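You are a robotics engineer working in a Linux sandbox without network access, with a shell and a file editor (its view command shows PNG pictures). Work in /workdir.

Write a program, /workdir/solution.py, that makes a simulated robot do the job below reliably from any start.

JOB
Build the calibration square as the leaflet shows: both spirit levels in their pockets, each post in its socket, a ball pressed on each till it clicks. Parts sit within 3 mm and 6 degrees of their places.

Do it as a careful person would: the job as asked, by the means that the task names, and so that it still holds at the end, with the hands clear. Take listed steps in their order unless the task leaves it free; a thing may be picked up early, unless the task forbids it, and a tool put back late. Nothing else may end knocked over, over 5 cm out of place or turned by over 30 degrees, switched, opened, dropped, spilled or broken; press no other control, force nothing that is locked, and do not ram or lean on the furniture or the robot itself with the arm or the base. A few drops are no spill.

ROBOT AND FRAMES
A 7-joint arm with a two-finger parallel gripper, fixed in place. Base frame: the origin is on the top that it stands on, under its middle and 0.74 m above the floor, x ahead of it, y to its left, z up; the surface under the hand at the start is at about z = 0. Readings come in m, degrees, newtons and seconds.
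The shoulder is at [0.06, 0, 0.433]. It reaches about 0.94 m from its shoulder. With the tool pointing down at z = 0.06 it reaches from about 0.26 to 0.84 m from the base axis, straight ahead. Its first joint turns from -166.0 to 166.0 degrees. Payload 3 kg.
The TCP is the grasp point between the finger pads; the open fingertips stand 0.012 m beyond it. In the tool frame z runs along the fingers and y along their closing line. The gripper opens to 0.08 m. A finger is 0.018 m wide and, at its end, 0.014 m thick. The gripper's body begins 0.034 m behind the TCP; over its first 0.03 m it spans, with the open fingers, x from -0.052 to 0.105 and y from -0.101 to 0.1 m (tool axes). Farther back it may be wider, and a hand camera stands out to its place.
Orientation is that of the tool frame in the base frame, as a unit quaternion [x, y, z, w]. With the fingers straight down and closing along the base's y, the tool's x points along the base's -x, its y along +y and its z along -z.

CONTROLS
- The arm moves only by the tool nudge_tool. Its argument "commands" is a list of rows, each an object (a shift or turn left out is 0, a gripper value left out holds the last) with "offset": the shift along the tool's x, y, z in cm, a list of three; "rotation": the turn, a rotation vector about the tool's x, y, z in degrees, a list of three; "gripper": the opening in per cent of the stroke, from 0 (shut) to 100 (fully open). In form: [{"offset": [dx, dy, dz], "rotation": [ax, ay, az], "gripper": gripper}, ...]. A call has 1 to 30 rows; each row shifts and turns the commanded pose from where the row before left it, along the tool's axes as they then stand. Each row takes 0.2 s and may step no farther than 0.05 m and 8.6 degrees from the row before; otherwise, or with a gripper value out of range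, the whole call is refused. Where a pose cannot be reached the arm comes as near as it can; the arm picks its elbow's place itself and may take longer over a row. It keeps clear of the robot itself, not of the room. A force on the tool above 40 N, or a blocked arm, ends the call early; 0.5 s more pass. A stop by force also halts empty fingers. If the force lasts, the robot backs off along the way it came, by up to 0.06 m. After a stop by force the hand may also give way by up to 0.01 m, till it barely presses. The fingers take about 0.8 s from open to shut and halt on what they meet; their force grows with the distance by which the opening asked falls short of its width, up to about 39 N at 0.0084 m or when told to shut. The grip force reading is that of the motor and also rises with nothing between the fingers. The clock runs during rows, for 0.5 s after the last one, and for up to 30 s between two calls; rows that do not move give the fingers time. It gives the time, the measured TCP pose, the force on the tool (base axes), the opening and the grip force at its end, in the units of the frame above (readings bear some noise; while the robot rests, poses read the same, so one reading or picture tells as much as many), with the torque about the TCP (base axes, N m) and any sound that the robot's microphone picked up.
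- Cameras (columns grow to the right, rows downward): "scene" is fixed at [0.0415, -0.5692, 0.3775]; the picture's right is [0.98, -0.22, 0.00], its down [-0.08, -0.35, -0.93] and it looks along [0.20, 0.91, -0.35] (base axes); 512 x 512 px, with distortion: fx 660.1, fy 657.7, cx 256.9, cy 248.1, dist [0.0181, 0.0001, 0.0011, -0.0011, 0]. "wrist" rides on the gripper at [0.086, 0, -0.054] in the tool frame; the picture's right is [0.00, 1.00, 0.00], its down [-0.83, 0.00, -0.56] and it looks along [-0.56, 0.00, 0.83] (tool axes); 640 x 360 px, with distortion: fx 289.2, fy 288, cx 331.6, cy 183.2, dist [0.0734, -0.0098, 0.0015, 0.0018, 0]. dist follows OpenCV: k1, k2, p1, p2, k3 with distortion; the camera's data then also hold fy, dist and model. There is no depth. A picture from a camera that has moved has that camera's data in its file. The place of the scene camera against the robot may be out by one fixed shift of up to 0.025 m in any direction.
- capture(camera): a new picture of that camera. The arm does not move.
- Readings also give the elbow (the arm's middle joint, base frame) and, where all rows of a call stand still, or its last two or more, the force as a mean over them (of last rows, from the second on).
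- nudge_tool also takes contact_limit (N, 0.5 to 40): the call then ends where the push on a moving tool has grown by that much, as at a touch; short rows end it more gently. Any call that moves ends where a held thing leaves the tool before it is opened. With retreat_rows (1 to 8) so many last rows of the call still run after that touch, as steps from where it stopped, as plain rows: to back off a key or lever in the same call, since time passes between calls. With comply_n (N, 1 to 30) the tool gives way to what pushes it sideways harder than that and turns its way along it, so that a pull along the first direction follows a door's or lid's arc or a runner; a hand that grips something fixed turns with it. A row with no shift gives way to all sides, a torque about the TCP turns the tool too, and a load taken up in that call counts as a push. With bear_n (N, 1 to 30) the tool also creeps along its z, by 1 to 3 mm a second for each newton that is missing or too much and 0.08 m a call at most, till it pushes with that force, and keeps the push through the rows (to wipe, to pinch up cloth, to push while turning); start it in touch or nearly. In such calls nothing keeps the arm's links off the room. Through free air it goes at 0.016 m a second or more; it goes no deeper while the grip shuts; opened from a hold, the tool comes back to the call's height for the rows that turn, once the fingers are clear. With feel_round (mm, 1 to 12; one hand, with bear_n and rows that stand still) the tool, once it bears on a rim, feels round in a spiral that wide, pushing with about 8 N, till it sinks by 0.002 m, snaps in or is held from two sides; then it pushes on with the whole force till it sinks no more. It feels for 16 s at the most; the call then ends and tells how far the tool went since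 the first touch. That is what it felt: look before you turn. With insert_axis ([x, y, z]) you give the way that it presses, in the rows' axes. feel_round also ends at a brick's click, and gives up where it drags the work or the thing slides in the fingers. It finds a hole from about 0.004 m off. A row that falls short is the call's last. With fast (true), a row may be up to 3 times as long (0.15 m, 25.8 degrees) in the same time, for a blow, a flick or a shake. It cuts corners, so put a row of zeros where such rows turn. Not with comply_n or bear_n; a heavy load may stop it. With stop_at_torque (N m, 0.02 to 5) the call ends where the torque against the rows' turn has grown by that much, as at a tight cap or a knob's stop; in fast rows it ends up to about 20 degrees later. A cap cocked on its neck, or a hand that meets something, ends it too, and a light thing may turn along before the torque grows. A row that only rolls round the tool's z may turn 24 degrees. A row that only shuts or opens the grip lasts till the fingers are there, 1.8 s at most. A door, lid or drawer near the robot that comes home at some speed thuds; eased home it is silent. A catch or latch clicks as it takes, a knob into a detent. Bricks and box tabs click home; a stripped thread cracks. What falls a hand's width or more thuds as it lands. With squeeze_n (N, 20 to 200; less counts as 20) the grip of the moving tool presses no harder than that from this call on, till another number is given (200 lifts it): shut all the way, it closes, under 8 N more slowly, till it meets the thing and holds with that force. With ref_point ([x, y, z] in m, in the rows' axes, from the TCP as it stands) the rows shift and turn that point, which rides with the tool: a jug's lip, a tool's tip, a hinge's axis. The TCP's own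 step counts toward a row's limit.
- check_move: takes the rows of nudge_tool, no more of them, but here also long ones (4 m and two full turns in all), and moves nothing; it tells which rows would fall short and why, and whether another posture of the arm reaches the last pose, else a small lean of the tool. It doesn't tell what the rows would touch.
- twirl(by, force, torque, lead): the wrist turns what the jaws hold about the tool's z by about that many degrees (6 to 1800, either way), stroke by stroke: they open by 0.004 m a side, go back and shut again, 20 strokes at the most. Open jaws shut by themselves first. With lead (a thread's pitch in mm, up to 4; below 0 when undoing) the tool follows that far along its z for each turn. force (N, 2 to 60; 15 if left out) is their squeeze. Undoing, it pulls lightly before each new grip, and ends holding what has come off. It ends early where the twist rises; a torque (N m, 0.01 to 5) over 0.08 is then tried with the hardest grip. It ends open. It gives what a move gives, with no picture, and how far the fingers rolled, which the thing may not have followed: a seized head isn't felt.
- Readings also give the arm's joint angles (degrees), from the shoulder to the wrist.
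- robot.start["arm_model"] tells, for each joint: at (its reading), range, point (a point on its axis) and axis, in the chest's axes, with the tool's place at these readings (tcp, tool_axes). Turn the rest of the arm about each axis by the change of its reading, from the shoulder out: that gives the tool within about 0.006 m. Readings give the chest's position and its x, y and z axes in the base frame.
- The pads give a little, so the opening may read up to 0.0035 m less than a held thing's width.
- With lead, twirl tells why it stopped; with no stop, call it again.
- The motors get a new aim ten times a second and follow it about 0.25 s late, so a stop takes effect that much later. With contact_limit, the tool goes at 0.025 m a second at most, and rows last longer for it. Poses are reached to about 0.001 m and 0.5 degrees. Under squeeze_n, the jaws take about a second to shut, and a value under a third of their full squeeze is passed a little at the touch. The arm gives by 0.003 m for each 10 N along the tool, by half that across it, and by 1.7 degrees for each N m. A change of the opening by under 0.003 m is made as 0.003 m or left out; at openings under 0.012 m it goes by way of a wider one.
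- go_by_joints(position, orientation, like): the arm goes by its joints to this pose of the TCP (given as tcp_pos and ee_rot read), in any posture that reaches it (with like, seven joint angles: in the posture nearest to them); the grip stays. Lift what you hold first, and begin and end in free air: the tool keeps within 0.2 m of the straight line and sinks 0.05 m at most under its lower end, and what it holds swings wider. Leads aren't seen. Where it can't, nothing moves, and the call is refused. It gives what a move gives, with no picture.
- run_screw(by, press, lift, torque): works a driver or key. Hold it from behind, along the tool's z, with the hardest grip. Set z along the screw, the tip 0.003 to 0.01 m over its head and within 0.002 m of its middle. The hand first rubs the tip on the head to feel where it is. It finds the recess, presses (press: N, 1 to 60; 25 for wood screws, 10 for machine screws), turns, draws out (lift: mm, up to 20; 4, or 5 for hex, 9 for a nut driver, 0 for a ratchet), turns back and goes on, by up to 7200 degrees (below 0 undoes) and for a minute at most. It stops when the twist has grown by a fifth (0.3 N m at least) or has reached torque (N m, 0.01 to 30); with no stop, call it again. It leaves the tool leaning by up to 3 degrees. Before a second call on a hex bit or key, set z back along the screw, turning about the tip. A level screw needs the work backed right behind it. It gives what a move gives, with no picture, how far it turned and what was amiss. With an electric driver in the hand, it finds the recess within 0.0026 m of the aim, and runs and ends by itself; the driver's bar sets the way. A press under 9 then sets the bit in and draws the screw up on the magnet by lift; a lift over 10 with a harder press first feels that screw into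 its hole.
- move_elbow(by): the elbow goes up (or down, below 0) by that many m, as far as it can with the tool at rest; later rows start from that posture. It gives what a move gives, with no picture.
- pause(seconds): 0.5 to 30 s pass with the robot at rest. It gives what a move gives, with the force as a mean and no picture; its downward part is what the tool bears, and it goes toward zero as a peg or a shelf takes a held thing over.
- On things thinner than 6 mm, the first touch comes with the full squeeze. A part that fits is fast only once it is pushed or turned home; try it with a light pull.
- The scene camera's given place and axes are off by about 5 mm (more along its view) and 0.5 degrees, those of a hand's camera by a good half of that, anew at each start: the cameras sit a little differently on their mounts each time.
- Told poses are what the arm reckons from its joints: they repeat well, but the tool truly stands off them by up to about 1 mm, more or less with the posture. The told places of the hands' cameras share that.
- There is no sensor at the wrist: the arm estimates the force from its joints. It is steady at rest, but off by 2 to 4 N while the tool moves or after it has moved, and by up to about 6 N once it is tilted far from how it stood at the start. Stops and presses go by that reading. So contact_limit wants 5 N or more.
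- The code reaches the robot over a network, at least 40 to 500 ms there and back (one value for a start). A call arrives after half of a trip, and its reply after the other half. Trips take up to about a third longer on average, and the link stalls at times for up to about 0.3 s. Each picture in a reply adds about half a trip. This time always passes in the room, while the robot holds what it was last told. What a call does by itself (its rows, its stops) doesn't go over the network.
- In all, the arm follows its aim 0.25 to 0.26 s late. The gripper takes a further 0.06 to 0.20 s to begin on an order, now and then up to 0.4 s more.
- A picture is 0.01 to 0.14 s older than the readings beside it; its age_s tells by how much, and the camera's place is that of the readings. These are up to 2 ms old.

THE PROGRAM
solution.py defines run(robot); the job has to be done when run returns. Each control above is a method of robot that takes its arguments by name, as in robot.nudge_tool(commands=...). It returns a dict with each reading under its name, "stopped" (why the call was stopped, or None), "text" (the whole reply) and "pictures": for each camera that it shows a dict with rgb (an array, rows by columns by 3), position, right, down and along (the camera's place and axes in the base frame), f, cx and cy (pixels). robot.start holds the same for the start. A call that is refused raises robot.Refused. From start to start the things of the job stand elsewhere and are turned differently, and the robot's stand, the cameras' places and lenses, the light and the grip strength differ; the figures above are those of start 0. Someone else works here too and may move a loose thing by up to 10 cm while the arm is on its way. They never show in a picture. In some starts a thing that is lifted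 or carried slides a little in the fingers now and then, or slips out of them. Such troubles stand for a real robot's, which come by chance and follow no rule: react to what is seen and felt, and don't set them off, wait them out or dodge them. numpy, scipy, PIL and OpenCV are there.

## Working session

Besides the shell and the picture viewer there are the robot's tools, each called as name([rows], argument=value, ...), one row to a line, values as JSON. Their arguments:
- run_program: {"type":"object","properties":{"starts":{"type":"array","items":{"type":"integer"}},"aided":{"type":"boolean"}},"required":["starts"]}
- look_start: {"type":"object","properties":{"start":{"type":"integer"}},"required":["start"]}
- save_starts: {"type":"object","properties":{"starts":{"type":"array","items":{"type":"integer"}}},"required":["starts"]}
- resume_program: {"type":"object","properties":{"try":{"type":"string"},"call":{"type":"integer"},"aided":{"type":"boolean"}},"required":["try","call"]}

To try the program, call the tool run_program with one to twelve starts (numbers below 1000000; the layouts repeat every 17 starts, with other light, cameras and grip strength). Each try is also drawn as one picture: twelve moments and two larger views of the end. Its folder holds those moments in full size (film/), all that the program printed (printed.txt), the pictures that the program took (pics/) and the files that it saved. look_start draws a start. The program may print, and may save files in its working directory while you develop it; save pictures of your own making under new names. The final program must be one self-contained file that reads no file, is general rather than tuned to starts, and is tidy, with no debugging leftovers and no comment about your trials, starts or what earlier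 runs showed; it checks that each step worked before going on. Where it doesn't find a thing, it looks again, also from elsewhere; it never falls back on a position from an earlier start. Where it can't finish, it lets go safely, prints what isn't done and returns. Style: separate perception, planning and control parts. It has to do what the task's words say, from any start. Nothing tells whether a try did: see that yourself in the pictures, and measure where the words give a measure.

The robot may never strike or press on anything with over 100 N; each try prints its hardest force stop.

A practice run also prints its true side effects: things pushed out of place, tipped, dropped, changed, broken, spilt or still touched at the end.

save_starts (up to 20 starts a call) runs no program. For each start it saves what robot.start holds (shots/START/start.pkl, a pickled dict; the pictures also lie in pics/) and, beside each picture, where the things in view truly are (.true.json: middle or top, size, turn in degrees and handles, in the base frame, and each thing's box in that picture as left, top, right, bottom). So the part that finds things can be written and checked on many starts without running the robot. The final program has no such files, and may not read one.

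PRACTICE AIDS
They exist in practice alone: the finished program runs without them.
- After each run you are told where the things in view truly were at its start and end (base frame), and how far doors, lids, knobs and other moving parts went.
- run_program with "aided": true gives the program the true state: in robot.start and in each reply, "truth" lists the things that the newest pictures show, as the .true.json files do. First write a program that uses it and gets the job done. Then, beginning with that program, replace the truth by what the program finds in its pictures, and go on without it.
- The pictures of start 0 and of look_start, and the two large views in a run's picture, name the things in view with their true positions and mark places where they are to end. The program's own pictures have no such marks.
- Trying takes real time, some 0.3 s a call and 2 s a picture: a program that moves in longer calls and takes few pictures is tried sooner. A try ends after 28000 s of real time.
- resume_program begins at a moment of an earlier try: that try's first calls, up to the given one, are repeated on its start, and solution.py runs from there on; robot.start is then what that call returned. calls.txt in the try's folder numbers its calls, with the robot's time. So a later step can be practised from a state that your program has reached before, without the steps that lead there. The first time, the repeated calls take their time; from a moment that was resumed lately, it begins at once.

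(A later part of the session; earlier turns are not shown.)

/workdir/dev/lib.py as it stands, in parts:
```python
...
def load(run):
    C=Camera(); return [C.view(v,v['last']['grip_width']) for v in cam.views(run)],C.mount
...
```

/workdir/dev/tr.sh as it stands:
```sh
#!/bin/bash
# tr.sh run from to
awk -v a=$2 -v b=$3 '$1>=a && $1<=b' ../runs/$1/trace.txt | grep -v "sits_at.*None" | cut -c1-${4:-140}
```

```bash
cd /workdir/dev; cat src/52_hand.py src/50_control.py
```

```text
class Hand:
    """Takes parts and puts them in, steering by the wrist camera. Each step raises a Setback if it did not work."""

    TOUCH, BUMP, HARDEST_PRESS = 6.0, 10.0, 34.0
    HOPS = 0.0015 * np.array([(1, 0), (-1, 0), (0, 1), (0, -1), (1, 1), (1, -1), (-1, 1), (-1, -1), (2, 0), (-2, 0)])
    OVERREACH = {"level": 0.0, "post": 0.006, "ball": 0.002}
    ROUTE_MARGINS = (0.024, 0.015, 0.008)
    SAFE_HEIGHT = 0.2

    def __init__(self, arm, world):
        self.arm, self.world = arm, world
        self.way = None
        self.disputed = {}

    @property
    def boxes(self):
        return hand_boxes(self.world, self.arm.opening)

    def travel(self, joints, tool, low=False):
        for margin in self.ROUTE_MARGINS:
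            route = plan_route(self.arm.joints, joints, self.boxes, obstacles(self.world), margin, low)
            if route is not None:
                return self.arm.follow(route, tool)
        raise Setback("there is no free route")

    def rise(self):
        """Goes up to where the hand is over all parts, wherever they may be."""
        if self.arm.tool[2, 3] < self.SAFE_HEIGHT - 0.01:
            joints = raised_posture(self.arm.joints, self.SAFE_HEIGHT)
            self.travel(joints, link_frames(joints)[-1])

    def look(self):
        """A view past the held part, whose seat in the fingers is measured anew."""
        self.check_hold()
        view, hold = self.arm.look(), self.world.hold
        if hold is not None:
            fit = fit_hold(view, hold)
            hold.offset = fit.pose if fit.support > 0.3 else hold.offset
        return view.past(hold)

    def check_hold(self):
        hold = self.world.hold
        if hold is not None and self.arm.opening < hold.width / 2:
            hold.part.last_seen, self.world.hold = self.arm.tool[:3, 3], None
            raise Setback(f"the {hold.part.name} slipped out of the fingers")

    def _expect(self, things, view):
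        """Sees that these things are still where they were."""
        gone = [thing for thing in things if is_gone(self.world, thing, view)]
        for thing in gone:
            if thing.place is None:
                thing.forget()
        if gone:
            raise Setback(f"the {gone[0].name} is no longer where it was")

    def _arrive(self, way):
        """Goes to the hover of a way, and sees there that the loose things round it have not been moved."""
        self.travel(way.joints, way.stop(1), low=self.world.hold is not None)
        self.way, view = way, self.look()
        loose = [thing for thing in self.world.things if thing.pose is not None and thing.place is None and thing is not self.world.leaflet]
        self._expect([thing for thing in loose if np.linalg.norm(thing.middle - way.tool[:3, 3]) < 0.2], view)
        if not self.arm.can_slide(way.stop(0), way.tool):
            raise Unreachable("the arm cannot go down here")
        return view

    def _lower(self, *goals):
        if not self.arm.slide(*goals, touch=self.BUMP):
            self.check_hold()
            raise Unreachable("the arm cannot go down here") if self.arm.hampered else Setback("the hand met something on its way down")

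    def _follow(self, thing, views):
        """Tracks a thing; gives the motion that carries its old pose into the new one."""
        before, fit = thing.pose, track(self.world, thing, views)
        if fit.support < 0.25:
            if thing.place is None:
                thing.forget()
            raise Setback(f"the {thing.name} is not where it seemed to be")
        thing.pose = fit.pose
        if thing is self.world.frame:
            self.world.settle()
        return fit.pose @ inverse(before)

    def _steer(self, tool):
        """Moves the end of the present way, as long as its plan still holds."""
        if gap_between(tool, self.way.tool) > 0.007 or np.linalg.norm(turn_between(tool, self.way.tool)) > np.radians(8):
            raise Mismatch("things lie otherwise than planned")
        self.way = replace(self.way, tool=tool)

    def take(self, way):
        arm, part = self.arm, way.hold.part
        earlier_views, self.disputed = self.disputed.get(part, []), {}
        arm.grip(way.opening)
        views = [self._arrive(way)]
        self._steer(self._follow(part, views) @ self.way.tool)
        self._lower(self.way.stop(0.25))
        views.append(self.look())
        self._expect([part], views[-1])
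        self._steer(self._follow(part, views) @ self.way.tool)
        if not lies_as_thought(self.world, part, earlier_views + views):
            self.disputed = {part: earlier_views + views}
            raise Mismatch(f"the {part.name} is turned otherwise than it seemed")
        self._lower(self.way.stop(0), self.way.tool)
        views.append(self.look())
        self._steer(self._follow(part, views) @ self.way.tool)
        miss = (inverse(arm.aim) @ self.way.tool)[:3, 3]
        if abs(miss[1]) > 0.0006:
            self._lower(arm.aim @ pose(miss[1] * EY))
        offset = inverse(arm.aim) @ self.way.tool @ way.hold.offset
        arm.grip(0)
        if not -0.004 < arm.opening - way.hold.width < 0.003:
            part.forget()
            raise Setback(f"the fingers did not shut on the {part.name}")
        part.pose, self.world.hold = None, replace(way.hold, offset=offset)
        self.way = lowered(self.world, self.way, self.boxes)
        self.back_off()
        self.look()

    def put(self, way):
        place, hold, part = way.place, self.world.hold, way.hold.part
        seat = inverse(place.pose) @ way.tool @ way.hold.offset
        views = [self._arrive(lowered(self.world, way, self.boxes))]
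        for share in (0.45, 0, None):
            if place.holder is not None:
                self._expect([place.holder], views[-1])
                self._follow(place.holder, views)
            self._steer(place.pose @ seat @ inverse(hold.offset))
            if share is not None:
                self._lower(self.way.stop(share))
                views.append(self.look())
        hold.chances -= 1
        self._insert(part, place)
        self.arm.grip(way.opening)
        part.pose, self.world.hold = place.pose @ seat, None
        if part in place.parts:
            part.place = place
            self.world.settle()
        self.way = replace(self.way, rise=way.rise, joints=way.joints)
        self.back_off()
        if part.place is place and sits_at(self.world, part, place, self.look()) is False:
            raise Setback(f"the {part.name} does not seem to sit right")

    def _insert(self, part, place):
        """Lowers the held part till it stands, feeling for the hole if it stands too high; a ball is then pressed onto its pin."""
        arm, seat, clicks = self.arm, self.way.tool, self.arm.clicks
        bottom = shifted(seat, -self.OVERREACH[part.kind] * UP if place.depth else 0)

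        def sunk():
            self.check_hold()
            return arm.tool[2, 3] - seat[2, 3] < (min(0.8 * place.depth, 0.006) if place.depth else 0.008)

        arm.slide(bottom, step=0.0015, touch=self.TOUCH)
        if part.kind == "ball" and place.depth:
            first_touch, ahead = arm.aim, flat_pose(0, 0, 0, yaw_of(seat))[:3, :2]
            for hop in self.HOPS:
                if sunk():
                    break
                over = shifted(first_touch, ahead @ hop + 0.003 * UP)
                arm.slide(shifted(arm.aim, 0.003 * UP), over, step=0.002)
                arm.slide(shifted(over, (bottom - over)[2, 3] * UP), step=0.002, touch=self.TOUCH)
        elif place.depth and not sunk():
            arm.feel_round()
        if not sunk():
            raise Setback(f"the {part.name} did not go in")
        if part.kind == "ball" and place.depth:
            self._press(clicks)

    def _press(self, clicks_before):
        """Presses straight down, a little harder each time, till it clicks. The arm gives twice as much along the tool as across."""
        arm = self.arm
        axes = arm.aim[:3, :3]
        push = -0.002 * axes @ ((0.5, 0.5, 1) * (UP @ axes))
        for _ in range(10):
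            if arm.clicks > clicks_before or arm.force[2] > self.HARDEST_PRESS or not arm.slide(shifted(arm.aim, push)):
                break
        if arm.clicks == clicks_before:
            raise Setback("the ball did not click")

    def back_off(self):
        """Goes back along the present way to its hover, with the fingers open unless they hold a part."""
        way, self.way, arm = self.way, None, self.arm
        if way is not None:
            if self.world.hold is None and arm.opening < way.opening - 0.003:
                arm.grip(way.opening)
            clear = shifted(arm.aim, max(0.0, way.stop(0)[2, 3] - arm.aim[2, 3]) * UP)
            elbow_has_room = arm_clearance(solve_joints(way.stop(1)[None], arm.joints)[0], self.world.solids())[0] > 0.004
            arm.slide(clear, way.stop(1) if elbow_has_room else clear, step=0.008)
            if not elbow_has_room:
                self.travel(way.joints, way.stop(1))
        self.check_hold()


# =============================================================================================
# Control
# =============================================================================================

class Setback(Exception):
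    """A step did not work out; the job looks at how things stand and tries again. `blame` adds to the cost of the way taken."""
    blame = 3.0


class Mismatch(Setback):
    """Things have been seen to lie otherwise than planned; the job only has to plan anew."""
    blame = 0.3


class Unreachable(Mismatch):
    """The arm cannot go the way that was planned."""
    blame = np.inf


class Arm:
    """The robot's controls in terms of tool poses in the base frame."""

    MAX_ROWS = 30

    def __init__(self, robot):
        self.robot = robot
        self.reply = robot.start
        self.aim = self.tool
        self.camera = Camera()
        self.clicks = 0

    @property
    def tool(self):
        return pose(self.reply["tcp_pos"], Rotation.from_quat(self.reply["ee_rot"]).as_rotvec())

    @property
    def joints(self):
        return np.radians(self.reply["joint angles"])

    @property
    def opening(self):
        return self.reply["grip_width"]

    @property
    def force(self):
        return np.array(self.reply.get("mean force", self.reply["ft_force"]))

    @property
    def hampered(self):
        """Whether the last move ended early because of the arm itself, not of a touch of the hand."""
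        return "out of reach" in self.reply["text"] or "arm was blocked" in self.reply["text"]

    def _send(self, control, **arguments):
        """Makes one call; tells whether it ran to its end."""
        try:
            self.reply = getattr(self.robot, control)(**arguments)
        except self.robot.Refused as refusal:
            raise Unreachable(f"the robot refused: {refusal}") from None
        self.clicks += sum(line.startswith("heard") and ("snap" in line or "click" in line) for line in self.reply["text"].splitlines())
        return not self.reply["stopped"] and not self.hampered

    def look(self):
        """A new view. It also tells where the tool is, more finely than the readings; later moves count from there."""
        view = self.camera.view(self.robot.capture(camera="wrist")["pictures"]["wrist"], self.opening)
        self.aim = view.tool
        return view

    def follow(self, route, goal):
        """Goes by the joints through the postures of a route, in short legs, and ends at the pose `goal`."""
        stops = [self.joints]
        for posture in route:
            legs = int(np.ceil(np.max(np.abs(posture - stops[-1]) / np.radians([45, 35, 60, 45, 90, 60, 200]))))
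            if np.abs(posture - stops[-1]).max() > np.radians(1):
                stops += list(np.linspace(stops[-1], posture, legs + 1)[1:])
        tools = [link_frames(posture)[-1] for posture in stops[1:-1]] + [goal]
        for posture, tool in zip(stops[1:] or stops, tools):
            arrived = self._send("go_by_joints", position=tool[:3, 3].tolist(), like=np.degrees(posture).tolist(),
                                 orientation=Rotation.from_matrix(tool[:3, :3]).as_quat().tolist())
            self.aim = tool if arrived else self.tool
            if not arrived:
                raise Setback(f"the arm stopped on its way: {self.reply['stopped']}")

    def _rows(self, goals, step):
        rows = []
        for start, goal in zip([self.aim, *goals], goals):
            turn, shift = turn_between(start, goal), goal[:3, 3] - start[:3, 3]
            count = int(max(1, np.ceil(np.linalg.norm(shift) / step), np.ceil(np.linalg.norm(turn) / np.radians(5))))
            rows += [{"offset": (100 * shift / count @ (start @ pose(turn=turn * k / count))[:3, :3]).tolist(),
                      "rotation": np.degrees(turn / count).tolist()} for k in range(count)]
        return rows

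    def can_slide(self, *goals):
        return "would fall short: row" not in self.robot.check_move(commands=self._rows(goals, 0.015)[:self.MAX_ROWS])["text"]

    def slide(self, *goals, step=0.015, touch=None):
        """Moves the tool along straight lines, `step` per row; tells whether it got through untouched."""
        rows, limit = self._rows(goals, step), {} if touch is None else {"contact_limit": touch}
        for first in range(0, len(rows), self.MAX_ROWS):
            if not self._send("nudge_tool", commands=rows[first:first + self.MAX_ROWS], **limit):
                self.aim = self.tool
                return False
        self.aim = goals[-1]
        return True

    def feel_round(self):
        """Bears down lightly and feels round in a spiral till the held part sinks into its hole."""
        self.slide(shifted(self.aim, -0.001 * UP))
        self._send("nudge_tool", commands=[{}] * 5, bear_n=4, feel_round=4, insert_axis=(-UP @ self.aim[:3, :3]).tolist())
        self.aim = self.tool

    def grip(self, opening):
        self._send("nudge_tool", commands=[{"gripper": 100 * min(opening / STROKE, 1)}])
```

```bash
cd /workdir/dev; head -40 ../runs/031_start107/printed.txt | cut -c1-200; cat logwrap.py
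```

```text
At the level in the short arm: the arm stopped on its way: the held thing left the tool; the commanded pose is now the measured one.
Backing off: the spirit level slipped out of the fingers.
At the level in the short arm: the spirit level is no longer where it was.
At the level in the short arm: the spirit level is turned otherwise than it seemed.
At the level in the short arm: the spirit level is turned otherwise than it seemed.
At the level in the short arm: the spirit level is turned otherwise than it seemed.
At the blue post: the blue post slipped out of the fingers.
At the blue post: no part for it is in reach.
At the blue post: no part for it is in reach.
At the blue post: no part for it is in reach.
At the blue post: no part for it is in reach.
At the ball on the red post: the ball did not click.
At the red post: the hand met something on its way down.
At the red post: the hand met something on its way down.
At the red post: the hand met something on its way down.
At the red post: the hand met something on its way down.
At the red post: the hand met something on its way down.
At the red post: the hand met something on its way down.
At the red post: the hand met something on its way down.
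At the red post: the ball is no longer where it was.
ine 2300, in g
    try: r=f(*a,**k)
           ~^^^^^^^^
  File "solution.py", line 2076, in put
    self._lower(self.way.stop(share))
    ~~~~~~~~~~~^^^^^^^^^^^^^^^^^^^^^^
  File "solution.py", line 2015, in _lower
    if not self.arm.slide(*goals, touch=self.BUMP):
           ~~~~~~~~~~~~~~^^^^^^^^^^^^^^^^^^^^^^^^^
  File "solution.py", line 1933, in slide
    if not self._send("nudge_tool", commands=rows[first:first + self.MAX_ROWS], **limit):
           ~~~~~~~~~~^^^^^^^^^^^^^^^^^^^^^^^^^^^^^^^^^^^^^^^^^^^^^^^^^^^^^^^^^^^^^^^^^^^
  File "solution.py", line 1890, in _send
    self.reply = getattr(self.robot, control)(**arguments)
                 ~~~~~~~~~~~~~~~~~~~~~~~~~~~~^^^^^^^^^^^^^
  File "solution.py", line 2288, in call
    if len(s.log)>MAXCALLS: raise RuntimeError('too many calls')
                            ^^^^^^^^^^^^^^^^^^^^^^^^^^^^^^^^^^^^
RuntimeError: too many calls

import pickle, time, traceback
class Logged:
    def __init__(s,r): s._r=r; s.start=r.start; s.Refused=r.Refused; s.log=[('start',{},r.start)]
    def __getattr__(s,n):
        f=getattr(s._r,n)
        def call(**k):
            try: r=f(**k)
            except s.Refused as e:
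                s.log.append((n,k,{'refused':str(e)})); raise
            s.log.append((n,k,r))
            if len(s.log)>MAXCALLS: raise RuntimeError('too many calls')
            return r
        return call
MAXCALLS=1100
TRACE=[]
def tr(*a): TRACE.append('%4d '%(len(LOG.log)-1)+' '.join(map(str,a)))
def mm(v): return np.round(np.asarray(v)*1e3,1)
def dg(v): return np.round(np.degrees(v),1)
def spy(owner,name,after):
    f=owner[name] if isinstance(owner,dict) else getattr(owner,name)
    def g(*a,**k):
        t=time.process_time()
        try: r=f(*a,**k)
        except Setback as e: tr(name,'SETBACK',e); raise
        o=after(r,*a,**k)
        if o: tr(name,o,'' if time.process_time()-t<2 else '(%.0fs)'%(time.process_time()-t))
        return r
    if isinstance(owner,dict): owner[name]=g
    else: setattr(owner,name,g)
def dway(w): return 'None' if w is None else '%s c%.1f at %s yaw %d tilt %d open %d rise %d -> %s'%(w.hold.part.name,w.cost,w.tool[:3,3].round(3),dg(yaw_of(w.tool)),dg(np.arcsin(w.tool[2,0])),w.opening*1e3,dg(np.arccos(min(1,w.rise[2]/HOVER))),w.place and w.place.name)
G=globals()
spy(G,'track',lambda r,w,t,v:'%s n%d sup %.2f seen %.2f d %s turn %s'%(t.name,len(v),r.support,r.seen,mm((r.pose-t.pose)[:3,3]),dg(turn_between(t.pose,r.pose))))
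spy(G,'fit_hold',lambda r,v,h:'sup %.2f seen %.2f d %s turn %s'%(r.support,r.seen,mm((r.pose-h.offset)[:3,3]),dg(h.offset[:3,:3]@turn_between(h.offset,r.pose))))
spy(G,'update_world',lambda r,w,v,**k:'%d views missing %s'%(len(v),[t.name for t in w.missing]))
spy(G,'is_gone',lambda r,w,t,v:r and t.name)
spy(Thing,'forget',lambda r,s:s.name)
spy(Arm,'feel_round',lambda r,s:str(s.reply['stopped'])[:90])
spy(G,'plan_pick',lambda r,*a:dway(r))
spy(Hand,'take',lambda r,s,w:'done width %.1f'%(s.arm.opening*1e3))
spy(Hand,'put',lambda r,s,w:'done '+dway(w))
spy(Hand,'_insert',lambda r,s,p,pl:'off %s F %s'%(mm((s.arm.tool-s.way.tool)[:3,3]),s.arm.force))
_run=run
def run(robot):
    global LOG
    L=LOG=Logged(robot); t=time.time()
    try: _run(L)
    except Exception: print(traceback.format_exc()[-900:])
    finally:
        for n,k,r in L.log:
            for p in r.get('pictures',{}).values(): p['rgb']=cv2.imencode('.png',p['rgb'])[1]
        pickle.dump(L.log,open('log.pkl','wb')); open('trace.txt','w').write('\n'.join(TRACE)+'\n')
        print('real %.0f s cpu %.0f s calls %d'%(time.time()-t,time.process_time(),len(L.log)))
```

```bash
cd /workdir/dev; grep -n "SETBACK\|put done\|take done\|_insert\|plan_pick\|update_world" ../runs/031_start107/trace.txt | cut -d: -f2- | cut -c1-170 | head -90
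```

```text
  10 update_world 5 views missing ['ball', 'ball'] (10s)
  19 update_world 8 views missing [] (7s)
  27 update_world 11 views missing [] (5s)
  27 plan_pick spirit level c0.6 at [ 0.233 -0.23   0.018] yaw -142 tilt 0 open 23 rise 31 -> None (2s)
  39 take done width 14.3 
  55 _insert off [ 0.2 -0.5 -0.7] F [ 1.2 -0.6  0.1] 
  58 put done spirit level c0.8 at [ 0.593 -0.123  0.039] yaw 98 tilt 0 open 22 rise 0 -> the level in the long arm (2s)
  58 plan_pick spirit level c1.4 at [ 0.243 -0.118  0.02 ] yaw 135 tilt 20 open 48 rise 20 -> None 
  69 take done width 39.1 
  71 put SETBACK the arm stopped on its way: the held thing left the tool; the commanded pose is now the measured one
  80 update_world 4 views missing [] 
  80 plan_pick spirit level c2.5 at [ 0.344 -0.188  0.021] yaw -28 tilt -30 open 48 rise 30 -> None (11s)
  87 take SETBACK the spirit level is no longer where it was
  98 update_world 4 views missing [] (2s)
  98 plan_pick spirit level c1.0 at [ 0.249 -0.183  0.019] yaw 69 tilt 20 open 23 rise 20 -> None (9s)
 110 take done width 14.1 
 128 _insert off [ 1.5 -0.1  1.7] F [ 0.3 -1.   2.4] 
 130 put done spirit level c32.4 at [ 0.476 -0.1    0.02 ] yaw 150 tilt 20 open 22 rise 20 -> a free spot on the table 
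 139 update_world 4 views missing [] 
 139 plan_pick spirit level c3.0 at [ 0.474 -0.102  0.02 ] yaw -119 tilt -30 open 48 rise 30 -> None (9s)
 146 take SETBACK the spirit level is turned otherwise than it seemed
 147 plan_pick spirit level c0.0 at [ 0.476 -0.099  0.017] yaw -29 tilt 0 open 23 rise 0 -> None 
 154 take SETBACK the spirit level is turned otherwise than it seemed
 155 plan_pick spirit level c4.1 at [ 0.477 -0.097  0.02 ] yaw 60 tilt -25 open 48 rise 25 -> None (9s)
 162 take SETBACK the spirit level is turned otherwise than it seemed
 163 plan_pick spirit level c3.3 at [ 0.474 -0.101  0.02 ] yaw -119 tilt -30 open 48 rise 30 -> None (9s)
 177 take done width 39.3 
 203 _insert off [ 0.3 -0.6 -0.3] F [-0.4  0.5  1.5] 
 205 put done spirit level c37.1 at [ 0.413 -0.187  0.017] yaw -90 tilt 47 open 47 rise 47 -> a free spot on the table 
 214 update_world 4 views missing [] 
 214 plan_pick spirit level c2.9 at [ 0.414 -0.2    0.02 ] yaw -87 tilt -30 open 48 rise 30 -> None (9s)
 226 take done width 39.1 
 246 _insert off [ 0.7 -1.1 -0.9] F [-0.2 -0.1  1.4] 
 248 put done spirit level c4.7 at [ 0.422 -0.19   0.017] yaw -135 tilt 47 open 47 rise 47 -> a free spot on the table 
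 256 update_world 4 views missing [] 
 256 plan_pick spirit level c0.0 at [ 0.414 -0.2    0.017] yaw -45 tilt 0 open 23 rise 0 -> None 
 267 take done width 14.3 
 280 _insert off [ 0.7 -1.2  2.4] F [0.6 0.7 0.7] 
 283 put done spirit level c1.3 at [ 0.548 -0.288  0.037] yaw -172 tilt 0 open 22 rise 0 -> the level in the short arm 
 283 plan_pick red post c2.1 at [ 0.776 -0.186  0.044] yaw 60 tilt 8 open 20 rise 8 -> None 
 294 take done width 11.7 
 308 _insert off [ 1.3 -0.9  1. ] F [-0.4  0.   1.2] 
 311 put done red post c0.1 at [ 0.613 -0.279  0.054] yaw 158 tilt 8 open 19 rise 8 -> the red post 
 311 plan_pick yellow post c1.7 at [ 0.865 -0.144  0.084] yaw -165 tilt -15 open 20 rise 15 -> None 
 323 take done width 11.7 
 342 _insert off [-3.4  2.7 -0.3] F [0.14 0.37 2.87] 
 345 put done yellow post c0.4 at [ 0.601 -0.186  0.095] yaw -22 tilt -15 open 19 rise 15 -> the yellow post 
 345 plan_pick blue post c0.1 at [ 0.82  -0.165  0.097] yaw -15 tilt 8 open 20 rise 8 -> None 
 355 take SETBACK the blue post slipped out of the fingers
 365 update_world 4 views missing ['blue post'] 
 374 update_world 7 views missing ['blue post'] 
 381 update_world 10 views missing [] (3s)
 381 plan_pick None 
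 389 update_world 4 views missing [] 
 389 plan_pick None 
 397 update_world 4 views missing [] 
 397 plan_pick None 
 404 update_world 4 views missing [] 
 404 plan_pick green post c0.0 at [ 0.729 -0.207  0.057] yaw -30 tilt 0 open 20 rise 0 -> None 
 416 take done width 11.7 
 434 _insert off [ 0.6 -1.9  1.3] F [-0.28  0.65  3.57] 
 437 put done green post c0.0 at [ 0.584 -0.061  0.067] yaw 157 tilt 0 open 19 rise 0 -> the green post 
 437 plan_pick None 
 445 update_world 4 views missing [] 
 445 plan_pick ball c0.0 at [ 0.133 -0.371  0.014] yaw 165 tilt 0 open 27 rise 0 -> None 
 458 take done width 17.7 
 488 _insert SETBACK the ball did not click
 488 put SETBACK the ball did not click
 498 update_world 4 views missing ['red post'] 
 505 update_world 7 views missing ['red post'] 
 514 update_world 10 views missing ['red post'] (2s)
 523 update_world 13 views missing ['red post'] (2s)
 532 update_world 16 views missing ['red post'] (3s)
 539 update_world 19 views missing ['red post'] (3s)
 557 put SETBACK the hand met something on its way down
 566 update_world 4 views missing ['red post'] 
 574 update_world 7 views missing ['red post'] 
 582 update_world 10 views missing ['red post'] 
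 590 update_world 13 views missing ['red post'] (2s)
 597 update_world 16 views missing ['red post'] (3s)
 605 update_world 19 views missing ['red post'] (3s)
 620 put SETBACK the hand met something on its way down
 629 update_world 4 views missing ['red post'] 
 636 update_world 7 views missing ['red post'] 
 644 update_world 10 views missing ['red post'] 
 653 update_world 13 views missing ['red post'] (2s)
 662 update_world 16 views missing ['red post'] (3s)
 671 update_world 19 views missing ['red post'] (3s)
 687 put SETBACK the hand met something on its way down
 696 update_world 4 views missing ['red post'] 
```

```bash
cd /workdir/dev; cat calls.py truthlog.py pics.py
```

```text
# calls run a b: prints calls with readings
import pickle,sys,numpy as np
np.set_printoptions(precision=2,suppress=True,linewidth=170)
from scipy.spatial.transform import Rotation as R
run=sys.argv[1]; L=pickle.load(open(f'/workdir/runs/{run}/log.pkl','rb'))
for a,b in zip(sys.argv[2::2],sys.argv[3::2]):
  for i in range(int(a),int(b)+1):
    n,k,r=L[i]
    if 'refused' in r: print(i,n,'REFUSED',r['refused']); continue
    if n=='capture':
        p=r['pictures']['wrist']; Rc=np.c_[p['right'],p['down'],p['along']]
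        Rt=Rc@(R.from_rotvec([0,np.radians(-34.2),0])*R.from_rotvec([0,0,np.pi/2])).as_matrix().T
        print(i,'capture tool',(np.array(p['position'])-Rt@[.086,0,-.054])*1e3); continue
    if 'tcp_pos' not in r: print(i,n,r['text'][:100]); continue
    s=''
    if n=='nudge_tool':
        Rt=R.from_quat(r['ee_rot']).as_matrix(); c=k['commands']
        s='%d rows sum %s lim %s grip %s'%(len(c),Rt@np.sum([x.get('offset',[0,0,0]) for x in c],0)*10,k.get('contact_limit'),c[-1].get('gripper'))
    print(i,n,s,'tcp',np.array(r['tcp_pos'])*1e3,'F',r['ft_force'],'w',r['grip_width'],'t',r['clock'],r['stopped'] or '',[l for l in r['text'].splitlines() if l.startswith('heard')] or '')
  print()
# truthlog run [from to]: prints every change of the true state along a run
import pickle,sys,numpy as np
run=sys.argv[1]; a,b=(int(sys.argv[2]),int(sys.argv[3])) if len(sys.argv)>2 else (0,9999)
L=pickle.load(open(f'/workdir/runs/{run}/log.pkl','rb')); known=[]
for i,(n,k,r) in enumerate(L):
    if 'tcp_pos' in r: tcp=np.array(r['tcp_pos'])
    for t in r.get('truth') or []:
        c=np.array(t['centre'])
        if np.linalg.norm(c-tcp)<.06 and c[2]>.02 and 'frame' not in t['name'] and 'board' not in t['name']: continue
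        if not any(o['name']==t['name'] and np.linalg.norm(c-o['centre'])<.0016 and abs(o['tilt']-t['tilt'])<2 and ('frame' not in t['name'] or o['yaw']==t['yaw']) for o in known):
            known.append(t)
            if a<=i<=b and i>10: print(i,t['name'],t['centre'],'yaw',t['yaw'],'tilt',t['tilt'])
# pics.py run:call ... -> a.png
import pickle,sys,cv2,numpy as np
ims=[];C={}
for a in sys.argv[1:]:
    run,c=a.split(':'); c=int(c)
    L=C.get(run) or C.setdefault(run,pickle.load(open(f'/workdir/runs/{run}/log.pkl','rb')))
    while 'wrist' not in L[c][2].get('pictures',{}): c-=1
    im=cv2.imdecode(L[c][2]['pictures']['wrist']['rgb'],1)[...,::-1].copy()
    cv2.putText(im,f'{run[4:]}:{c}',(5,15),0,.5,(0,0,255),1); ims.append(im)
while len(ims)%2: ims.append(ims[0]*0)
cv2.imwrite('a.png',np.vstack([np.hstack(ims[i:i+2]) for i in range(0,len(ims),2)]))
```

```bash
cd /workdir/dev; python calls.py 031_start107 458 492 | cut -c1-230; bash tr.sh 031_start107 456 498; python truthlog.py 031_start107 280 520
```

```text
458 capture tool [ 132.64 -371.4    60.84]
459 go_by_joints  tcp [ 188.9 -347.6   59.7] F [-0.4, 0.6, -0.4] w 0.0177 t 711.3  
460 go_by_joints  tcp [ 237.6 -316.3   59.8] F [-0.1, 0.4, 0.4] w 0.0177 t 713.1  
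461 go_by_joints  tcp [ 279.8 -278.    59.7] F [0.2, 0.0, 0.3] w 0.0177 t 714.1  
462 go_by_joints  tcp [ 314.8 -234.7   59.7] F [0.5, 0.2, -0.3] w 0.0177 t 715.2  
463 go_by_joints  tcp [ 349.  -221.5   49.5] F [0.3, 1.5, 0.0] w 0.0177 t 716.3  
464 go_by_joints  tcp [ 394.6 -238.9   70. ] F [-0.7, 0.7, -0.7] w 0.0177 t 717.5  
465 go_by_joints  tcp [ 439.1 -252.3   69.8] F [1.0, 0.9, -0.2] w 0.0177 t 718.6  
466 go_by_joints  tcp [ 484.1 -264.6   80.3] F [0.1, 1.0, -0.5] w 0.0177 t 719.6  
467 go_by_joints  tcp [ 528.3 -272.6  110.1] F [0.4, 0.4, 0.6] w 0.0177 t 720.5  
468 go_by_joints  tcp [ 571.3 -276.6  109.1] F [0.2, 2.2, 0.1] w 0.0175 t 721.6  
469 go_by_joints  tcp [ 612.5 -278.1  129.4] F [0.9, 0.6, 0.0] w 0.0175 t 722.6  
470 capture tool [ 611.67 -277.55  129.32]
471 check_move every row is in reach
472 nudge_tool 2 rows sum [  1.67  -0.65 -21.3 ] lim 10.0 grip None tcp [ 613.7 -278.7  108. ] F [0.2, 1.2, -0.1] w 0.0175 t 725.1  
473 capture tool [ 613.41 -278.29  107.84]
474 nudge_tool 2 rows sum [ -0.     0.33 -17.6 ] lim 10.0 grip None tcp [ 613.5 -278.8   90.6] F [-0.1, 1.8, 0.3] w 0.0175 t 726.7  
475 capture tool [ 613.13 -278.34   90.41]
476 nudge_tool 12 rows sum [  0.2    0.44 -17.04] lim 6.0 grip None tcp [ 614.1 -278.5   82.5] F [0.6, 0.2, -0.3] w 0.0177 t 729.3 stopped in row 9: the force on the tool changed by as much as was asked; the commanded pose now lie
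477 nudge_tool 3 rows sum [ 0.21 -1.49  3.  ] lim None grip None tcp [ 614.2 -279.    84.9] F [0.4, 1.2, -0.8] w 0.0175 t 730.5  
478 nudge_tool 7 rows sum [  0.    -0.   -12.13] lim 6.0 grip None tcp [ 614.5 -279.7   78.3] F [0.2, 1.4, 0.8] w 0.0175 t 732.4 stopped in row 6: the force on the tool changed by as much as was asked; the commanded pose now lies 
479 nudge_tool 1 rows sum [ 0.01 -0.02 -2.  ] lim None grip None tcp [ 614.8 -279.7   78.2] F [-0.5, 2.0, 4.2] w 0.0175 t 733.2  
480 nudge_tool 1 rows sum [ 0.01 -0.02 -2.  ] lim None grip None tcp [ 614.8 -279.7   78. ] F [-1.8, 1.9, 8.0] w 0.0175 t 734.0  
481 nudge_tool 1 rows sum [ 0.02 -0.02 -2.  ] lim None grip None tcp [ 615.6 -279.9   77.7] F [-1.8, 2.6, 12.1] w 0.0175 t 734.8  
482 nudge_tool 1 rows sum [ 0.02 -0.02 -2.  ] lim None grip None tcp [ 616.1 -280.2   77.6] F [-1.8, 2.1, 14.6] w 0.0175 t 735.6  
483 nudge_tool 1 rows sum [ 0.02 -0.02 -2.  ] lim None grip None tcp [ 616.8 -281.1   77.5] F [-1.7, 1.9, 17.7] w 0.0175 t 736.4  
484 nudge_tool 1 rows sum [ 0.02 -0.02 -2.  ] lim None grip None tcp [ 617.3 -281.5   77.3] F [-2.9, 2.5, 21.2] w 0.0177 t 737.2  
485 nudge_tool 1 rows sum [ 0.02 -0.03 -2.  ] lim None grip None tcp [ 617.5 -281.6   77.2] F [-3.7, 2.5, 25.4] w 0.0177 t 738.0  
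486 nudge_tool 1 rows sum [ 0.02 -0.03 -2.  ] lim None grip None tcp [ 618.4 -282.    77.2] F [-4.2, 2.4, 28.9] w 0.0177 t 738.8  
487 nudge_tool 1 rows sum [ 0.03 -0.03 -2.  ] lim None grip None tcp [ 618.4 -282.4   77.1] F [-4.5, 2.4, 32.7] w 0.0177 t 739.6  
488 nudge_tool 1 rows sum [ 0.03 -0.03 -2.  ] lim None grip None tcp [ 618.7 -283.6   77. ] F [-5.4, 1.6, 35.7] w 0.0177 t 740.4  
489 nudge_tool 10 rows sum [-1.17  2.63 70.56] lim None grip None tcp [ 612.8 -276.7  128.2] F [0.3, 1.3, -1.0] w 0.0175 t 743.0  ['heard: snap']
490 go_by_joints  tcp [ 612.1 -277.1  200. ] F [0.9, 0.6, -1.3] w 0.0175 t 744.0  
491 capture tool [ 611.57 -276.73  200.33]
492 go_by_joints  tcp [ 613.  -278.8  340.1] F [0.4, 0.3, -0.7] w 0.0175 t 745.6  

 458 fit_hold sup 0.97 seen 0.70 d [-0.  -0.4 -0. ] turn [ 0.  -0.4  0. ] 
 458 take done width 17.7 
 470 fit_hold sup 0.90 seen 0.70 d [-0. -0.  0.] turn [-0.1 -0.4  0. ] 
 471 track red post n1 sup 0.91 seen 1.00 d [ 0.8  0.6 -0.1] turn [-0. -0.  0.] 
 473 fit_hold sup 0.78 seen 0.70 d [ 0.1 -0.   0. ] turn [-0.2 -0.2  0. ] 
 473 track red post n2 sup 0.86 seen 1.00 d [ 0.2  0.1 -0.4] turn [-0.1 -0.   0. ] 
 475 fit_hold sup 0.85 seen 0.70 d [-0.   0.  -0.1] turn [ 0.  -0.4  0. ] 
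 475 track red post n3 sup 0.90 seen 0.96 d [-0.1 -0.   0.2] turn [0.  0.1 0. ] 
 488 _insert SETBACK the ball did not click
 488 put SETBACK the ball did not click
 493 fit_hold sup 0.79 seen 0.69 d [ 1.3 -0.  -6.2] turn [ 0.1  1.5 -0. ] 
 495 fit_hold sup 0.87 seen 0.69 d [0. 0. 0.] turn [ 0.1  1.4 -0. ] 
 498 fit_hold sup 0.84 seen 0.70 d [-0.  -0.1 -0. ] turn [-0.2  0.2  0. ] 
 498 forget red post 
 498 update_world 4 views missing ['red post'] 
282 spirit level [0.546, -0.289, 0.026] yaw -173.0 tilt 0
310 red post [0.614, -0.28, 0.044] yaw -56.0 tilt 0
344 yellow post [0.601, -0.186, 0.064] yaw -11.0 tilt 0
355 blue post [0.856, -0.17, 0.056] yaw -147.0 tilt 48
356 blue post [0.905, -0.265, 0.006] yaw -72.0 tilt 90
357 blue post [0.921, -0.311, 0.006] yaw 108.0 tilt 90
436 green post [0.584, -0.062, 0.054] yaw 33.0 tilt 0
```

```bash
cd /workdir/dev; cat > ps.py <<'E'
# press statistics
import pickle,sys,glob,numpy as np
from scipy.spatial.transform import Rotation as R
np.set_printoptions(precision=1,suppress=True,linewidth=170)
rows=[]
for d in sorted(sum([glob.glob(f'/workdir/runs/{a}_*') for a in sys.argv[1:]],[])):
    try: L=pickle.load(open(d+'/log.pkl','rb'))
    except Exception as e: continue
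    for i,(n,k,r) in enumerate(L):
        if 'text' in r and any(l.startswith('heard') and ('snap' in l or 'click' in l) for l in r['text'].splitlines()):
            j=i
            def ispress(j):
                n,k,r=L[j]; return n=='nudge_tool' and len(k['commands'])==1 and 'offset' in k['commands'][0] and 'contact_limit' not in k
            while ispress(j-1): j-=1
            t0=np.array(L[j-1][2].get('tcp_pos',[0,0,0])); 
            if 'tcp_pos' not in L[i-1][2]: print(d[-12:],i,'snap in first touch',r['ft_force']); continue
            tb=np.array(L[i-1][2]['tcp_pos']); ta=np.array(r['tcp_pos'])
            tilt=np.degrees(np.arccos(-R.from_quat(r['ee_rot']).as_matrix()[2,2]))
            rows.append((d[-12:],i,i-j+1,np.array(L[i-1][2]['ft_force']),np.array(r['ft_force']),(tb-t0)*1e3,(ta-t0)*1e3,tilt,np.hypot(*t0[:2])))
pickle.dump(rows,open('ps.pkl','wb'))
print(len(rows)); n=np.array([r[2] for r in rows]); print('steps',np.bincount(n))
F=np.array([r[3][2] for r in rows]); print('F before',np.percentile(F,[0,10,50,90,97,100]))
for r in sorted(rows,key=lambda r:-r[3][2])[:22]: print(r[0],r[1],r[2],'Fb',r[3],'Fa',r[4],'db',r[5],'da',r[6],'tilt %.0f r %.2f'%r[7:])
E
OMP_NUM_THREADS=1 python ps.py 025 026 027 028 029 030 031
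```

```text
/025_start35 296 snap in first touch [-0.1, -1.3, -0.6]
/026_start64 348 snap in first touch [-1.7, -2.2, -2.0]
/026_start70 276 snap in first touch [0.1, -1.8, -0.3]
/027_start82 263 snap in first touch [0.4, 0.8, 1.0]
/027_start86 261 snap in first touch [-0.1, 1.8, 1.2]
/027_start87 266 snap in first touch [-0.1, 1.5, 1.5]
031_start100 312 snap in first touch [0.1, 0.0, -1.5]
257
steps [ 0  2 27 82 88 46  9  2  0  0  0  1]
F before [ 0.1  8.3 13.2 18.  19.9 35.7]
031_start107 489 11 Fb [-5.4  1.6 35.7] Fa [ 0.3  1.3 -1. ] db [ 4.2 -3.9 -1.3] da [-1.7  3.  49.9] tilt 2 r 0.68
/028_start92 249 6 Fb [-1.5 -0.7 22. ] Fa [-1.5 -1.1 24.2] db [ 1.   1.4 -1.4] da [ 1.   1.3 -2.6] tilt 1 r 0.49
029_start211 375 7 Fb [-0.3 -0.2 21.4] Fa [-0.8  0.5 23.1] db [ 2.   1.8 -1. ] da [ 2.   1.9 -1.6] tilt 1 r 0.63
/028_start97 300 5 Fb [-0.5 -1.8 21. ] Fa [ 0.5 -1.3 23.9] db [ 0.7  0.2 -1.8] da [ 0.2 -0.1 -2.7] tilt 20 r 0.29
/028_start95 311 6 Fb [-0.5 -0.1 20.9] Fa [-0.6  0.  23.6] db [ 2.4  0.6 -1. ] da [ 3.   0.2 -2.1] tilt 2 r 0.52
029_start201 367 5 Fb [ 0.2  0.5 20.9] Fa [ 0.5 -0.7 22.7] db [ 1.4  1.  -0.4] da [ 1.1  0.7 -1.3] tilt 16 r 0.44
/026_start68 259 5 Fb [-2.2  1.3 20.6] Fa [-1.4 -0.5 22.8] db [ 1.2  1.9 -0.8] da [ 1.1  1.8 -1.6] tilt 1 r 0.51
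/025_start59 334 5 Fb [-0.8 -0.1 19.9] Fa [-2.   1.6 23.1] db [ 1.3  0.  -0.8] da [ 1.5  0.  -1.7] tilt 10 r 0.53
/027_start81 347 6 Fb [ 1.1  0.7 19.9] Fa [ 1.2  1.1 21.2] db [-0.5  1.3 -0.4] da [-0.5  1.5 -2.7] tilt 20 r 0.53
/027_start83 282 5 Fb [ 1.   2.3 19.5] Fa [-0.1  2.5 20.9] db [ 0.5 -0.7 -0.6] da [ 0.3 -0.9 -1.4] tilt 2 r 0.47
/027_start76 257 7 Fb [-1.7  0.2 19.3] Fa [-0.5  0.6 17.3] db [ 2.  -1.2 -2.3] da [ 1.5 -1.1 -5. ] tilt 9 r 0.64
/026_start66 276 5 Fb [-0.1 -0.1 19.2] Fa [-0.3  0.7 23.2] db [-0.5 -1.8 -0.6] da [-0.2 -1.5 -1.3] tilt 2 r 0.47
/027_start78 331 5 Fb [ 0.9 -0.8 19.2] Fa [ 0.1 -1.9 21.9] db [ 2.2  0.2 -0.3] da [ 2.3  0.  -1.6] tilt 10 r 0.52
029_start211 278 5 Fb [-0.3 -1.9 19.2] Fa [-1.2 -2.  22.8] db [ 0.7  1.  -0.7] da [ 1.3  1.  -1.7] tilt 1 r 0.49
/028_start68 732 5 Fb [-1.4  3.9 19. ] Fa [-1.5  3.6 22.9] db [ 0.4  0.1 -0.4] da [-0.1  0.2 -1.3] tilt 36 r 0.47
/031_start99 415 6 Fb [-0.9 -0.4 18.9] Fa [-1.2 -0.6 21.2] db [ 1.7  1.4 -0.9] da [ 2.4  0.9 -1.9] tilt 2 r 0.56
/026_start74 292 5 Fb [-0.4 -1.4 18.8] Fa [-1.4 -1.9 22.1] db [ 1.6 -0.6 -0.2] da [ 1.4  0.1 -1.3] tilt 10 r 0.57
/028_start90 332 5 Fb [-2.5 -3.4 18.8] Fa [-2.6 -1.5 20.8] db [ 1.3  0.  -0.3] da [ 1.5  0.1 -1.5] tilt 10 r 0.59
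/025_start63 359 4 Fb [-0.4 -0.7 18.6] Fa [ 0.1  0.4 21.5] db [ 0.7  1.  -0.4] da [ 0.2  1.1 -1.4] tilt 9 r 0.40
/026_start71 248 5 Fb [-0.7 -0.3 18.6] Fa [-1.5 -0.8 21.5] db [ 0.   0.  -2.1] da [-0.2  0.3 -3.5] tilt 25 r 0.26
/027_start86 229 4 Fb [-0.6 -0.9 18.5] Fa [-2.4 -0.1 22.1] db [ 0.2  0.8 -0.5] da [ 0.4  0.5 -1.5] tilt 10 r 0.44
031_start106 273 4 Fb [-0.9 -0.3 18.4] Fa [-1.  -1.1 20.9] db [ 0.9  0.4 -0.4] da [ 0.7  0.8 -1.3] tilt 2 r 0.44
```

```bash
cd /workdir/dev; for s in 99 109; do echo == $s; cat ../runs/031_start$s/printed.txt | cut -c1-150; grep "SETBACK\|put done\|take done\|plan_pick" ../runs/031_start$s/trace.txt | cut -c1-150 | head -36; python truthlog.py 031_start$s | head -24; done
```

```text
== 99
At the level in the short arm: the spirit level does not seem to sit right.
At the level in the short arm: the spirit level is turned otherwise than it seemed.
At the level in the short arm: the spirit level is turned otherwise than it seemed.
At the level in the short arm: the spirit level is turned otherwise than it seemed.
At the level in the short arm: the spirit level is turned otherwise than it seemed.
At the level in the short arm: the spirit level is turned otherwise than it seemed.
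At the level in the short arm: the spirit level is turned otherwise than it seemed.
real 1077 s cpu 86 s calls 500
  29 plan_pick spirit level c1.6 at [0.589 0.451 0.02 ] yaw -46 tilt -15 open 48 rise 15 -> None 
  40 take done width 39.3 
  61 put done spirit level c1.9 at [0.453 0.221 0.04 ] yaw -82 tilt -15 open 47 rise 15 -> the level in the long arm (2s)
  61 plan_pick spirit level c2.4 at [0.736 0.452 0.021] yaw -130 tilt -20 open 48 rise 20 -> None 
  73 take done width 39.1 
  96 put SETBACK the spirit level does not seem to sit right
 105 plan_pick spirit level c4.4 at [0.285 0.266 0.04 ] yaw -174 tilt 0 open 48 rise 0 -> None (2s)
 111 take SETBACK the spirit level is turned otherwise than it seemed
 112 plan_pick spirit level c4.6 at [0.282 0.267 0.039] yaw 12 tilt 0 open 48 rise 0 -> None (3s)
 118 take SETBACK the spirit level is turned otherwise than it seemed
 119 plan_pick spirit level c4.8 at [0.286 0.266 0.04 ] yaw -169 tilt 0 open 48 rise 0 -> None (2s)
 125 take SETBACK the spirit level is turned otherwise than it seemed
 126 plan_pick spirit level c6.2 at [0.281 0.266 0.041] yaw 11 tilt 15 open 48 rise 15 -> None 
 132 take SETBACK the spirit level is turned otherwise than it seemed
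 133 plan_pick spirit level c2.4 at [0.285 0.266 0.039] yaw -173 tilt 0 open 48 rise 0 -> None (5s)
 140 take SETBACK the spirit level is turned otherwise than it seemed
 141 plan_pick spirit level c6.1 at [0.28  0.266 0.042] yaw 9 tilt 15 open 48 rise 15 -> None (3s)
 148 take SETBACK the spirit level is turned otherwise than it seemed
 149 plan_pick spirit level c2.5 at [0.285 0.266 0.039] yaw -173 tilt 0 open 48 rise 0 -> None (4s)
 161 take done width 39.3 
 178 put done spirit level c32.3 at [0.572 0.122 0.017] yaw -30 tilt 20 open 47 rise 20 -> a free spot on the table 
 188 plan_pick spirit level c0.0 at [0.573 0.123 0.018] yaw -121 tilt 0 open 23 rise 0 -> None 
 199 take done width 14.1 
 217 put done spirit level c1.0 at [0.288 0.266 0.039] yaw -82 tilt 0 open 22 rise 0 -> the level in the short arm 
 217 plan_pick red post c2.6 at [0.137 0.327 0.045] yaw -150 tilt 8 open 20 rise 8 -> None 
 229 take done width 11.3 
 245 put done red post c0.1 at [0.296 0.198 0.057] yaw -142 tilt 8 open 19 rise 8 -> the red post 
 245 plan_pick yellow post c0.2 at [0.039 0.346 0.076] yaw 0 tilt 0 open 20 rise 0 -> None 
 257 take done width 11.8 
 280 put done yellow post c0.0 at [0.388 0.212 0.09 ] yaw 142 tilt 0 open 19 rise 0 -> the yellow post 
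 280 plan_pick blue post c0.0 at [0.088 0.337 0.097] yaw -90 tilt 0 open 20 rise 0 -> None 
 293 take done width 11.8 
 309 put done blue post c0.0 at [0.278 0.335 0.109] yaw 52 tilt 0 open 19 rise 0 -> the blue post 
 309 plan_pick green post c0.0 at [0.185 0.318 0.056] yaw -165 tilt 0 open 20 rise 0 -> None 
 321 take done width 12.0 
 343 put done green post c0.0 at [0.515 0.229 0.067] yaw 22 tilt 0 open 19 rise 1 -> the green post 
60 spirit level [0.453, 0.22, 0.026] yaw -173.0 tilt 0
95 spirit level [0.284, 0.266, 0.028] yaw -83.0 tilt 54
174 spirit level [0.576, 0.12, 0.019] yaw 60.0 tilt 34
176 spirit level [0.576, 0.121, 0.011] yaw 59.0 tilt 34
177 spirit level [0.573, 0.123, 0.008] yaw 59.0 tilt 0
216 spirit level [0.287, 0.267, 0.026] yaw 98.0 tilt 0
244 red post [0.296, 0.199, 0.044] yaw -1.0 tilt 0
279 yellow post [0.39, 0.212, 0.064] yaw 131.0 tilt 0
291 green post [0.183, 0.319, 0.042] yaw -11.0 tilt 2
291 post board [0.109, 0.333, 0.01] yaw -11.0 tilt 0
308 blue post [0.278, 0.334, 0.074] yaw 131.0 tilt 0
342 green post [0.514, 0.229, 0.054] yaw 172.0 tilt 0
380 marker ball [0.296, 0.199, 0.072] yaw -126.0 tilt 0
417 marker ball [0.514, 0.229, 0.092] yaw -177.0 tilt 0
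453 marker ball [0.39, 0.212, 0.112] yaw 66.0 tilt 0
490 marker ball [0.278, 0.334, 0.132] yaw -120.0 tilt 0
== 109
At the level in the long arm: the spirit level is no longer where it was.
Looking round: the arm stopped on its way: the held thing left the tool; the commanded pose is now the measured one.
Looking round: the spirit level slipped out of the fingers.
At the level in the short arm: no part for it is in reach.
At the yellow post: the yellow post slipped out of the fingers.
real 1032 s cpu 97 s calls 484
  25 plan_pick spirit level c2.8 at [0.442 0.14  0.019] yaw -114 tilt 0 open 23 rise 0 -> None (5s)
  36 take done width 14.1 
  42 put SETBACK the spirit level is no longer where it was
  88 plan_pick spirit level c0.5 at [ 0.258 -0.153  0.019] yaw 113 tilt 8 open 23 rise 31 -> None 
 102 take done width 14.1 
 125 put done spirit level c1.2 at [0.529 0.187 0.039] yaw -37 tilt 8 open 22 rise 8 -> the level in the long arm 
 125 plan_pick None 
 134 plan_pick spirit level c0.2 at [0.491 0.054 0.019] yaw 139 tilt 0 open 23 rise 0 -> None 
 145 take done width 14.1 
 162 put done spirit level c0.0 at [0.625 0.243 0.017] yaw 15 tilt 0 open 22 rise 0 -> a free spot on the table 
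 170 plan_pick spirit level c0.0 at [0.625 0.243 0.018] yaw -164 tilt 0 open 23 rise 0 -> None 
 182 take done width 14.1 
 197 put done spirit level c1.2 at [0.447 0.337 0.038] yaw -127 tilt 0 open 22 rise 0 -> the level in the short arm 
 197 plan_pick red post c2.0 at [0.713 0.384 0.045] yaw 30 tilt 8 open 20 rise 8 -> None 
 209 take done width 11.0 
 230 put done red post c0.1 at [0.405 0.283 0.057] yaw -142 tilt 8 open 19 rise 8 -> the red post 
 230 plan_pick yellow post c3.7 at [0.762 0.471 0.084] yaw -135 tilt -20 open 20 rise 20 -> None 
 241 take SETBACK the yellow post slipped out of the fingers
 250 plan_pick yellow post c2.5 at [0.759 0.466 0.097] yaw 30 tilt 20 open 20 rise 20 -> None 
 262 take done width 11.0 
 275 put done yellow post c0.4 at [0.481 0.224 0.096] yaw -157 tilt 20 open 19 rise 20 -> the yellow post (3s)
 275 plan_pick blue post c0.2 at [0.738 0.427 0.097] yaw 30 tilt 8 open 20 rise 8 -> None 
 287 take done width 11.8 
 306 put done blue post c0.1 at [0.487 0.389 0.109] yaw -142 tilt 7 open 19 rise 7 -> the blue post 
 306 plan_pick green post c0.0 at [0.69  0.34  0.057] yaw 15 tilt 0 open 20 rise 0 -> None 
 317 take done width 12.2 
 337 put done green post c0.0 at [0.58  0.149 0.066] yaw -97 tilt 0 open 19 rise 0 -> the green post 
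 337 plan_pick ball c0.0 at [ 0.534 -0.015  0.014] yaw 150 tilt 0 open 27 rise 0 -> None (2s)
 349 take done width 17.5 
 374 put done ball c0.0 at [0.404 0.282 0.073] yaw 142 tilt 0 open 26 rise 0 -> the ball on the red post 
 374 plan_pick ball c0.0 at [0.429 0.079 0.014] yaw -60 tilt 0 open 27 rise 0 -> None 
 385 take done width 17.5 
 406 put done ball c0.0 at [0.579 0.149 0.094] yaw 143 tilt 0 open 26 rise 0 -> the ball on the green post 
 406 plan_pick ball c0.0 at [ 0.429 -0.057  0.014] yaw -45 tilt 0 open 27 rise 0 -> None 
 417 take done width 17.5 
 443 put done ball c0.0 at [0.479 0.224 0.114] yaw -127 tilt 0 open 26 rise 0 -> the ball on the yellow post 
52 spirit level [0.49, 0.054, 0.008] yaw -41.0 tilt 1
124 spirit level [0.529, 0.187, 0.026] yaw -37.0 tilt 0
158 spirit level [0.625, 0.244, 0.016] yaw -164.0 tilt 1
160 spirit level [0.625, 0.244, 0.009] yaw -165.0 tilt 0
196 spirit level [0.446, 0.337, 0.026] yaw -128.0 tilt 0
229 red post [0.405, 0.283, 0.044] yaw 68.0 tilt 0
241 yellow post [0.758, 0.466, 0.065] yaw -122.0 tilt 0
274 yellow post [0.479, 0.225, 0.064] yaw 51.0 tilt 0
305 blue post [0.487, 0.39, 0.074] yaw 70.0 tilt 0
336 green post [0.579, 0.149, 0.054] yaw 129.0 tilt 0
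373 marker ball [0.405, 0.283, 0.072] yaw -139.0 tilt 0
405 marker ball [0.579, 0.149, 0.092] yaw 101.0 tilt 0
442 marker ball [0.48, 0.225, 0.112] yaw 32.0 tilt 0
472 blue post [0.488, 0.391, 0.074] yaw 70.0 tilt 2
474 marker ball [0.487, 0.39, 0.132] yaw 91.0 tilt 0
```

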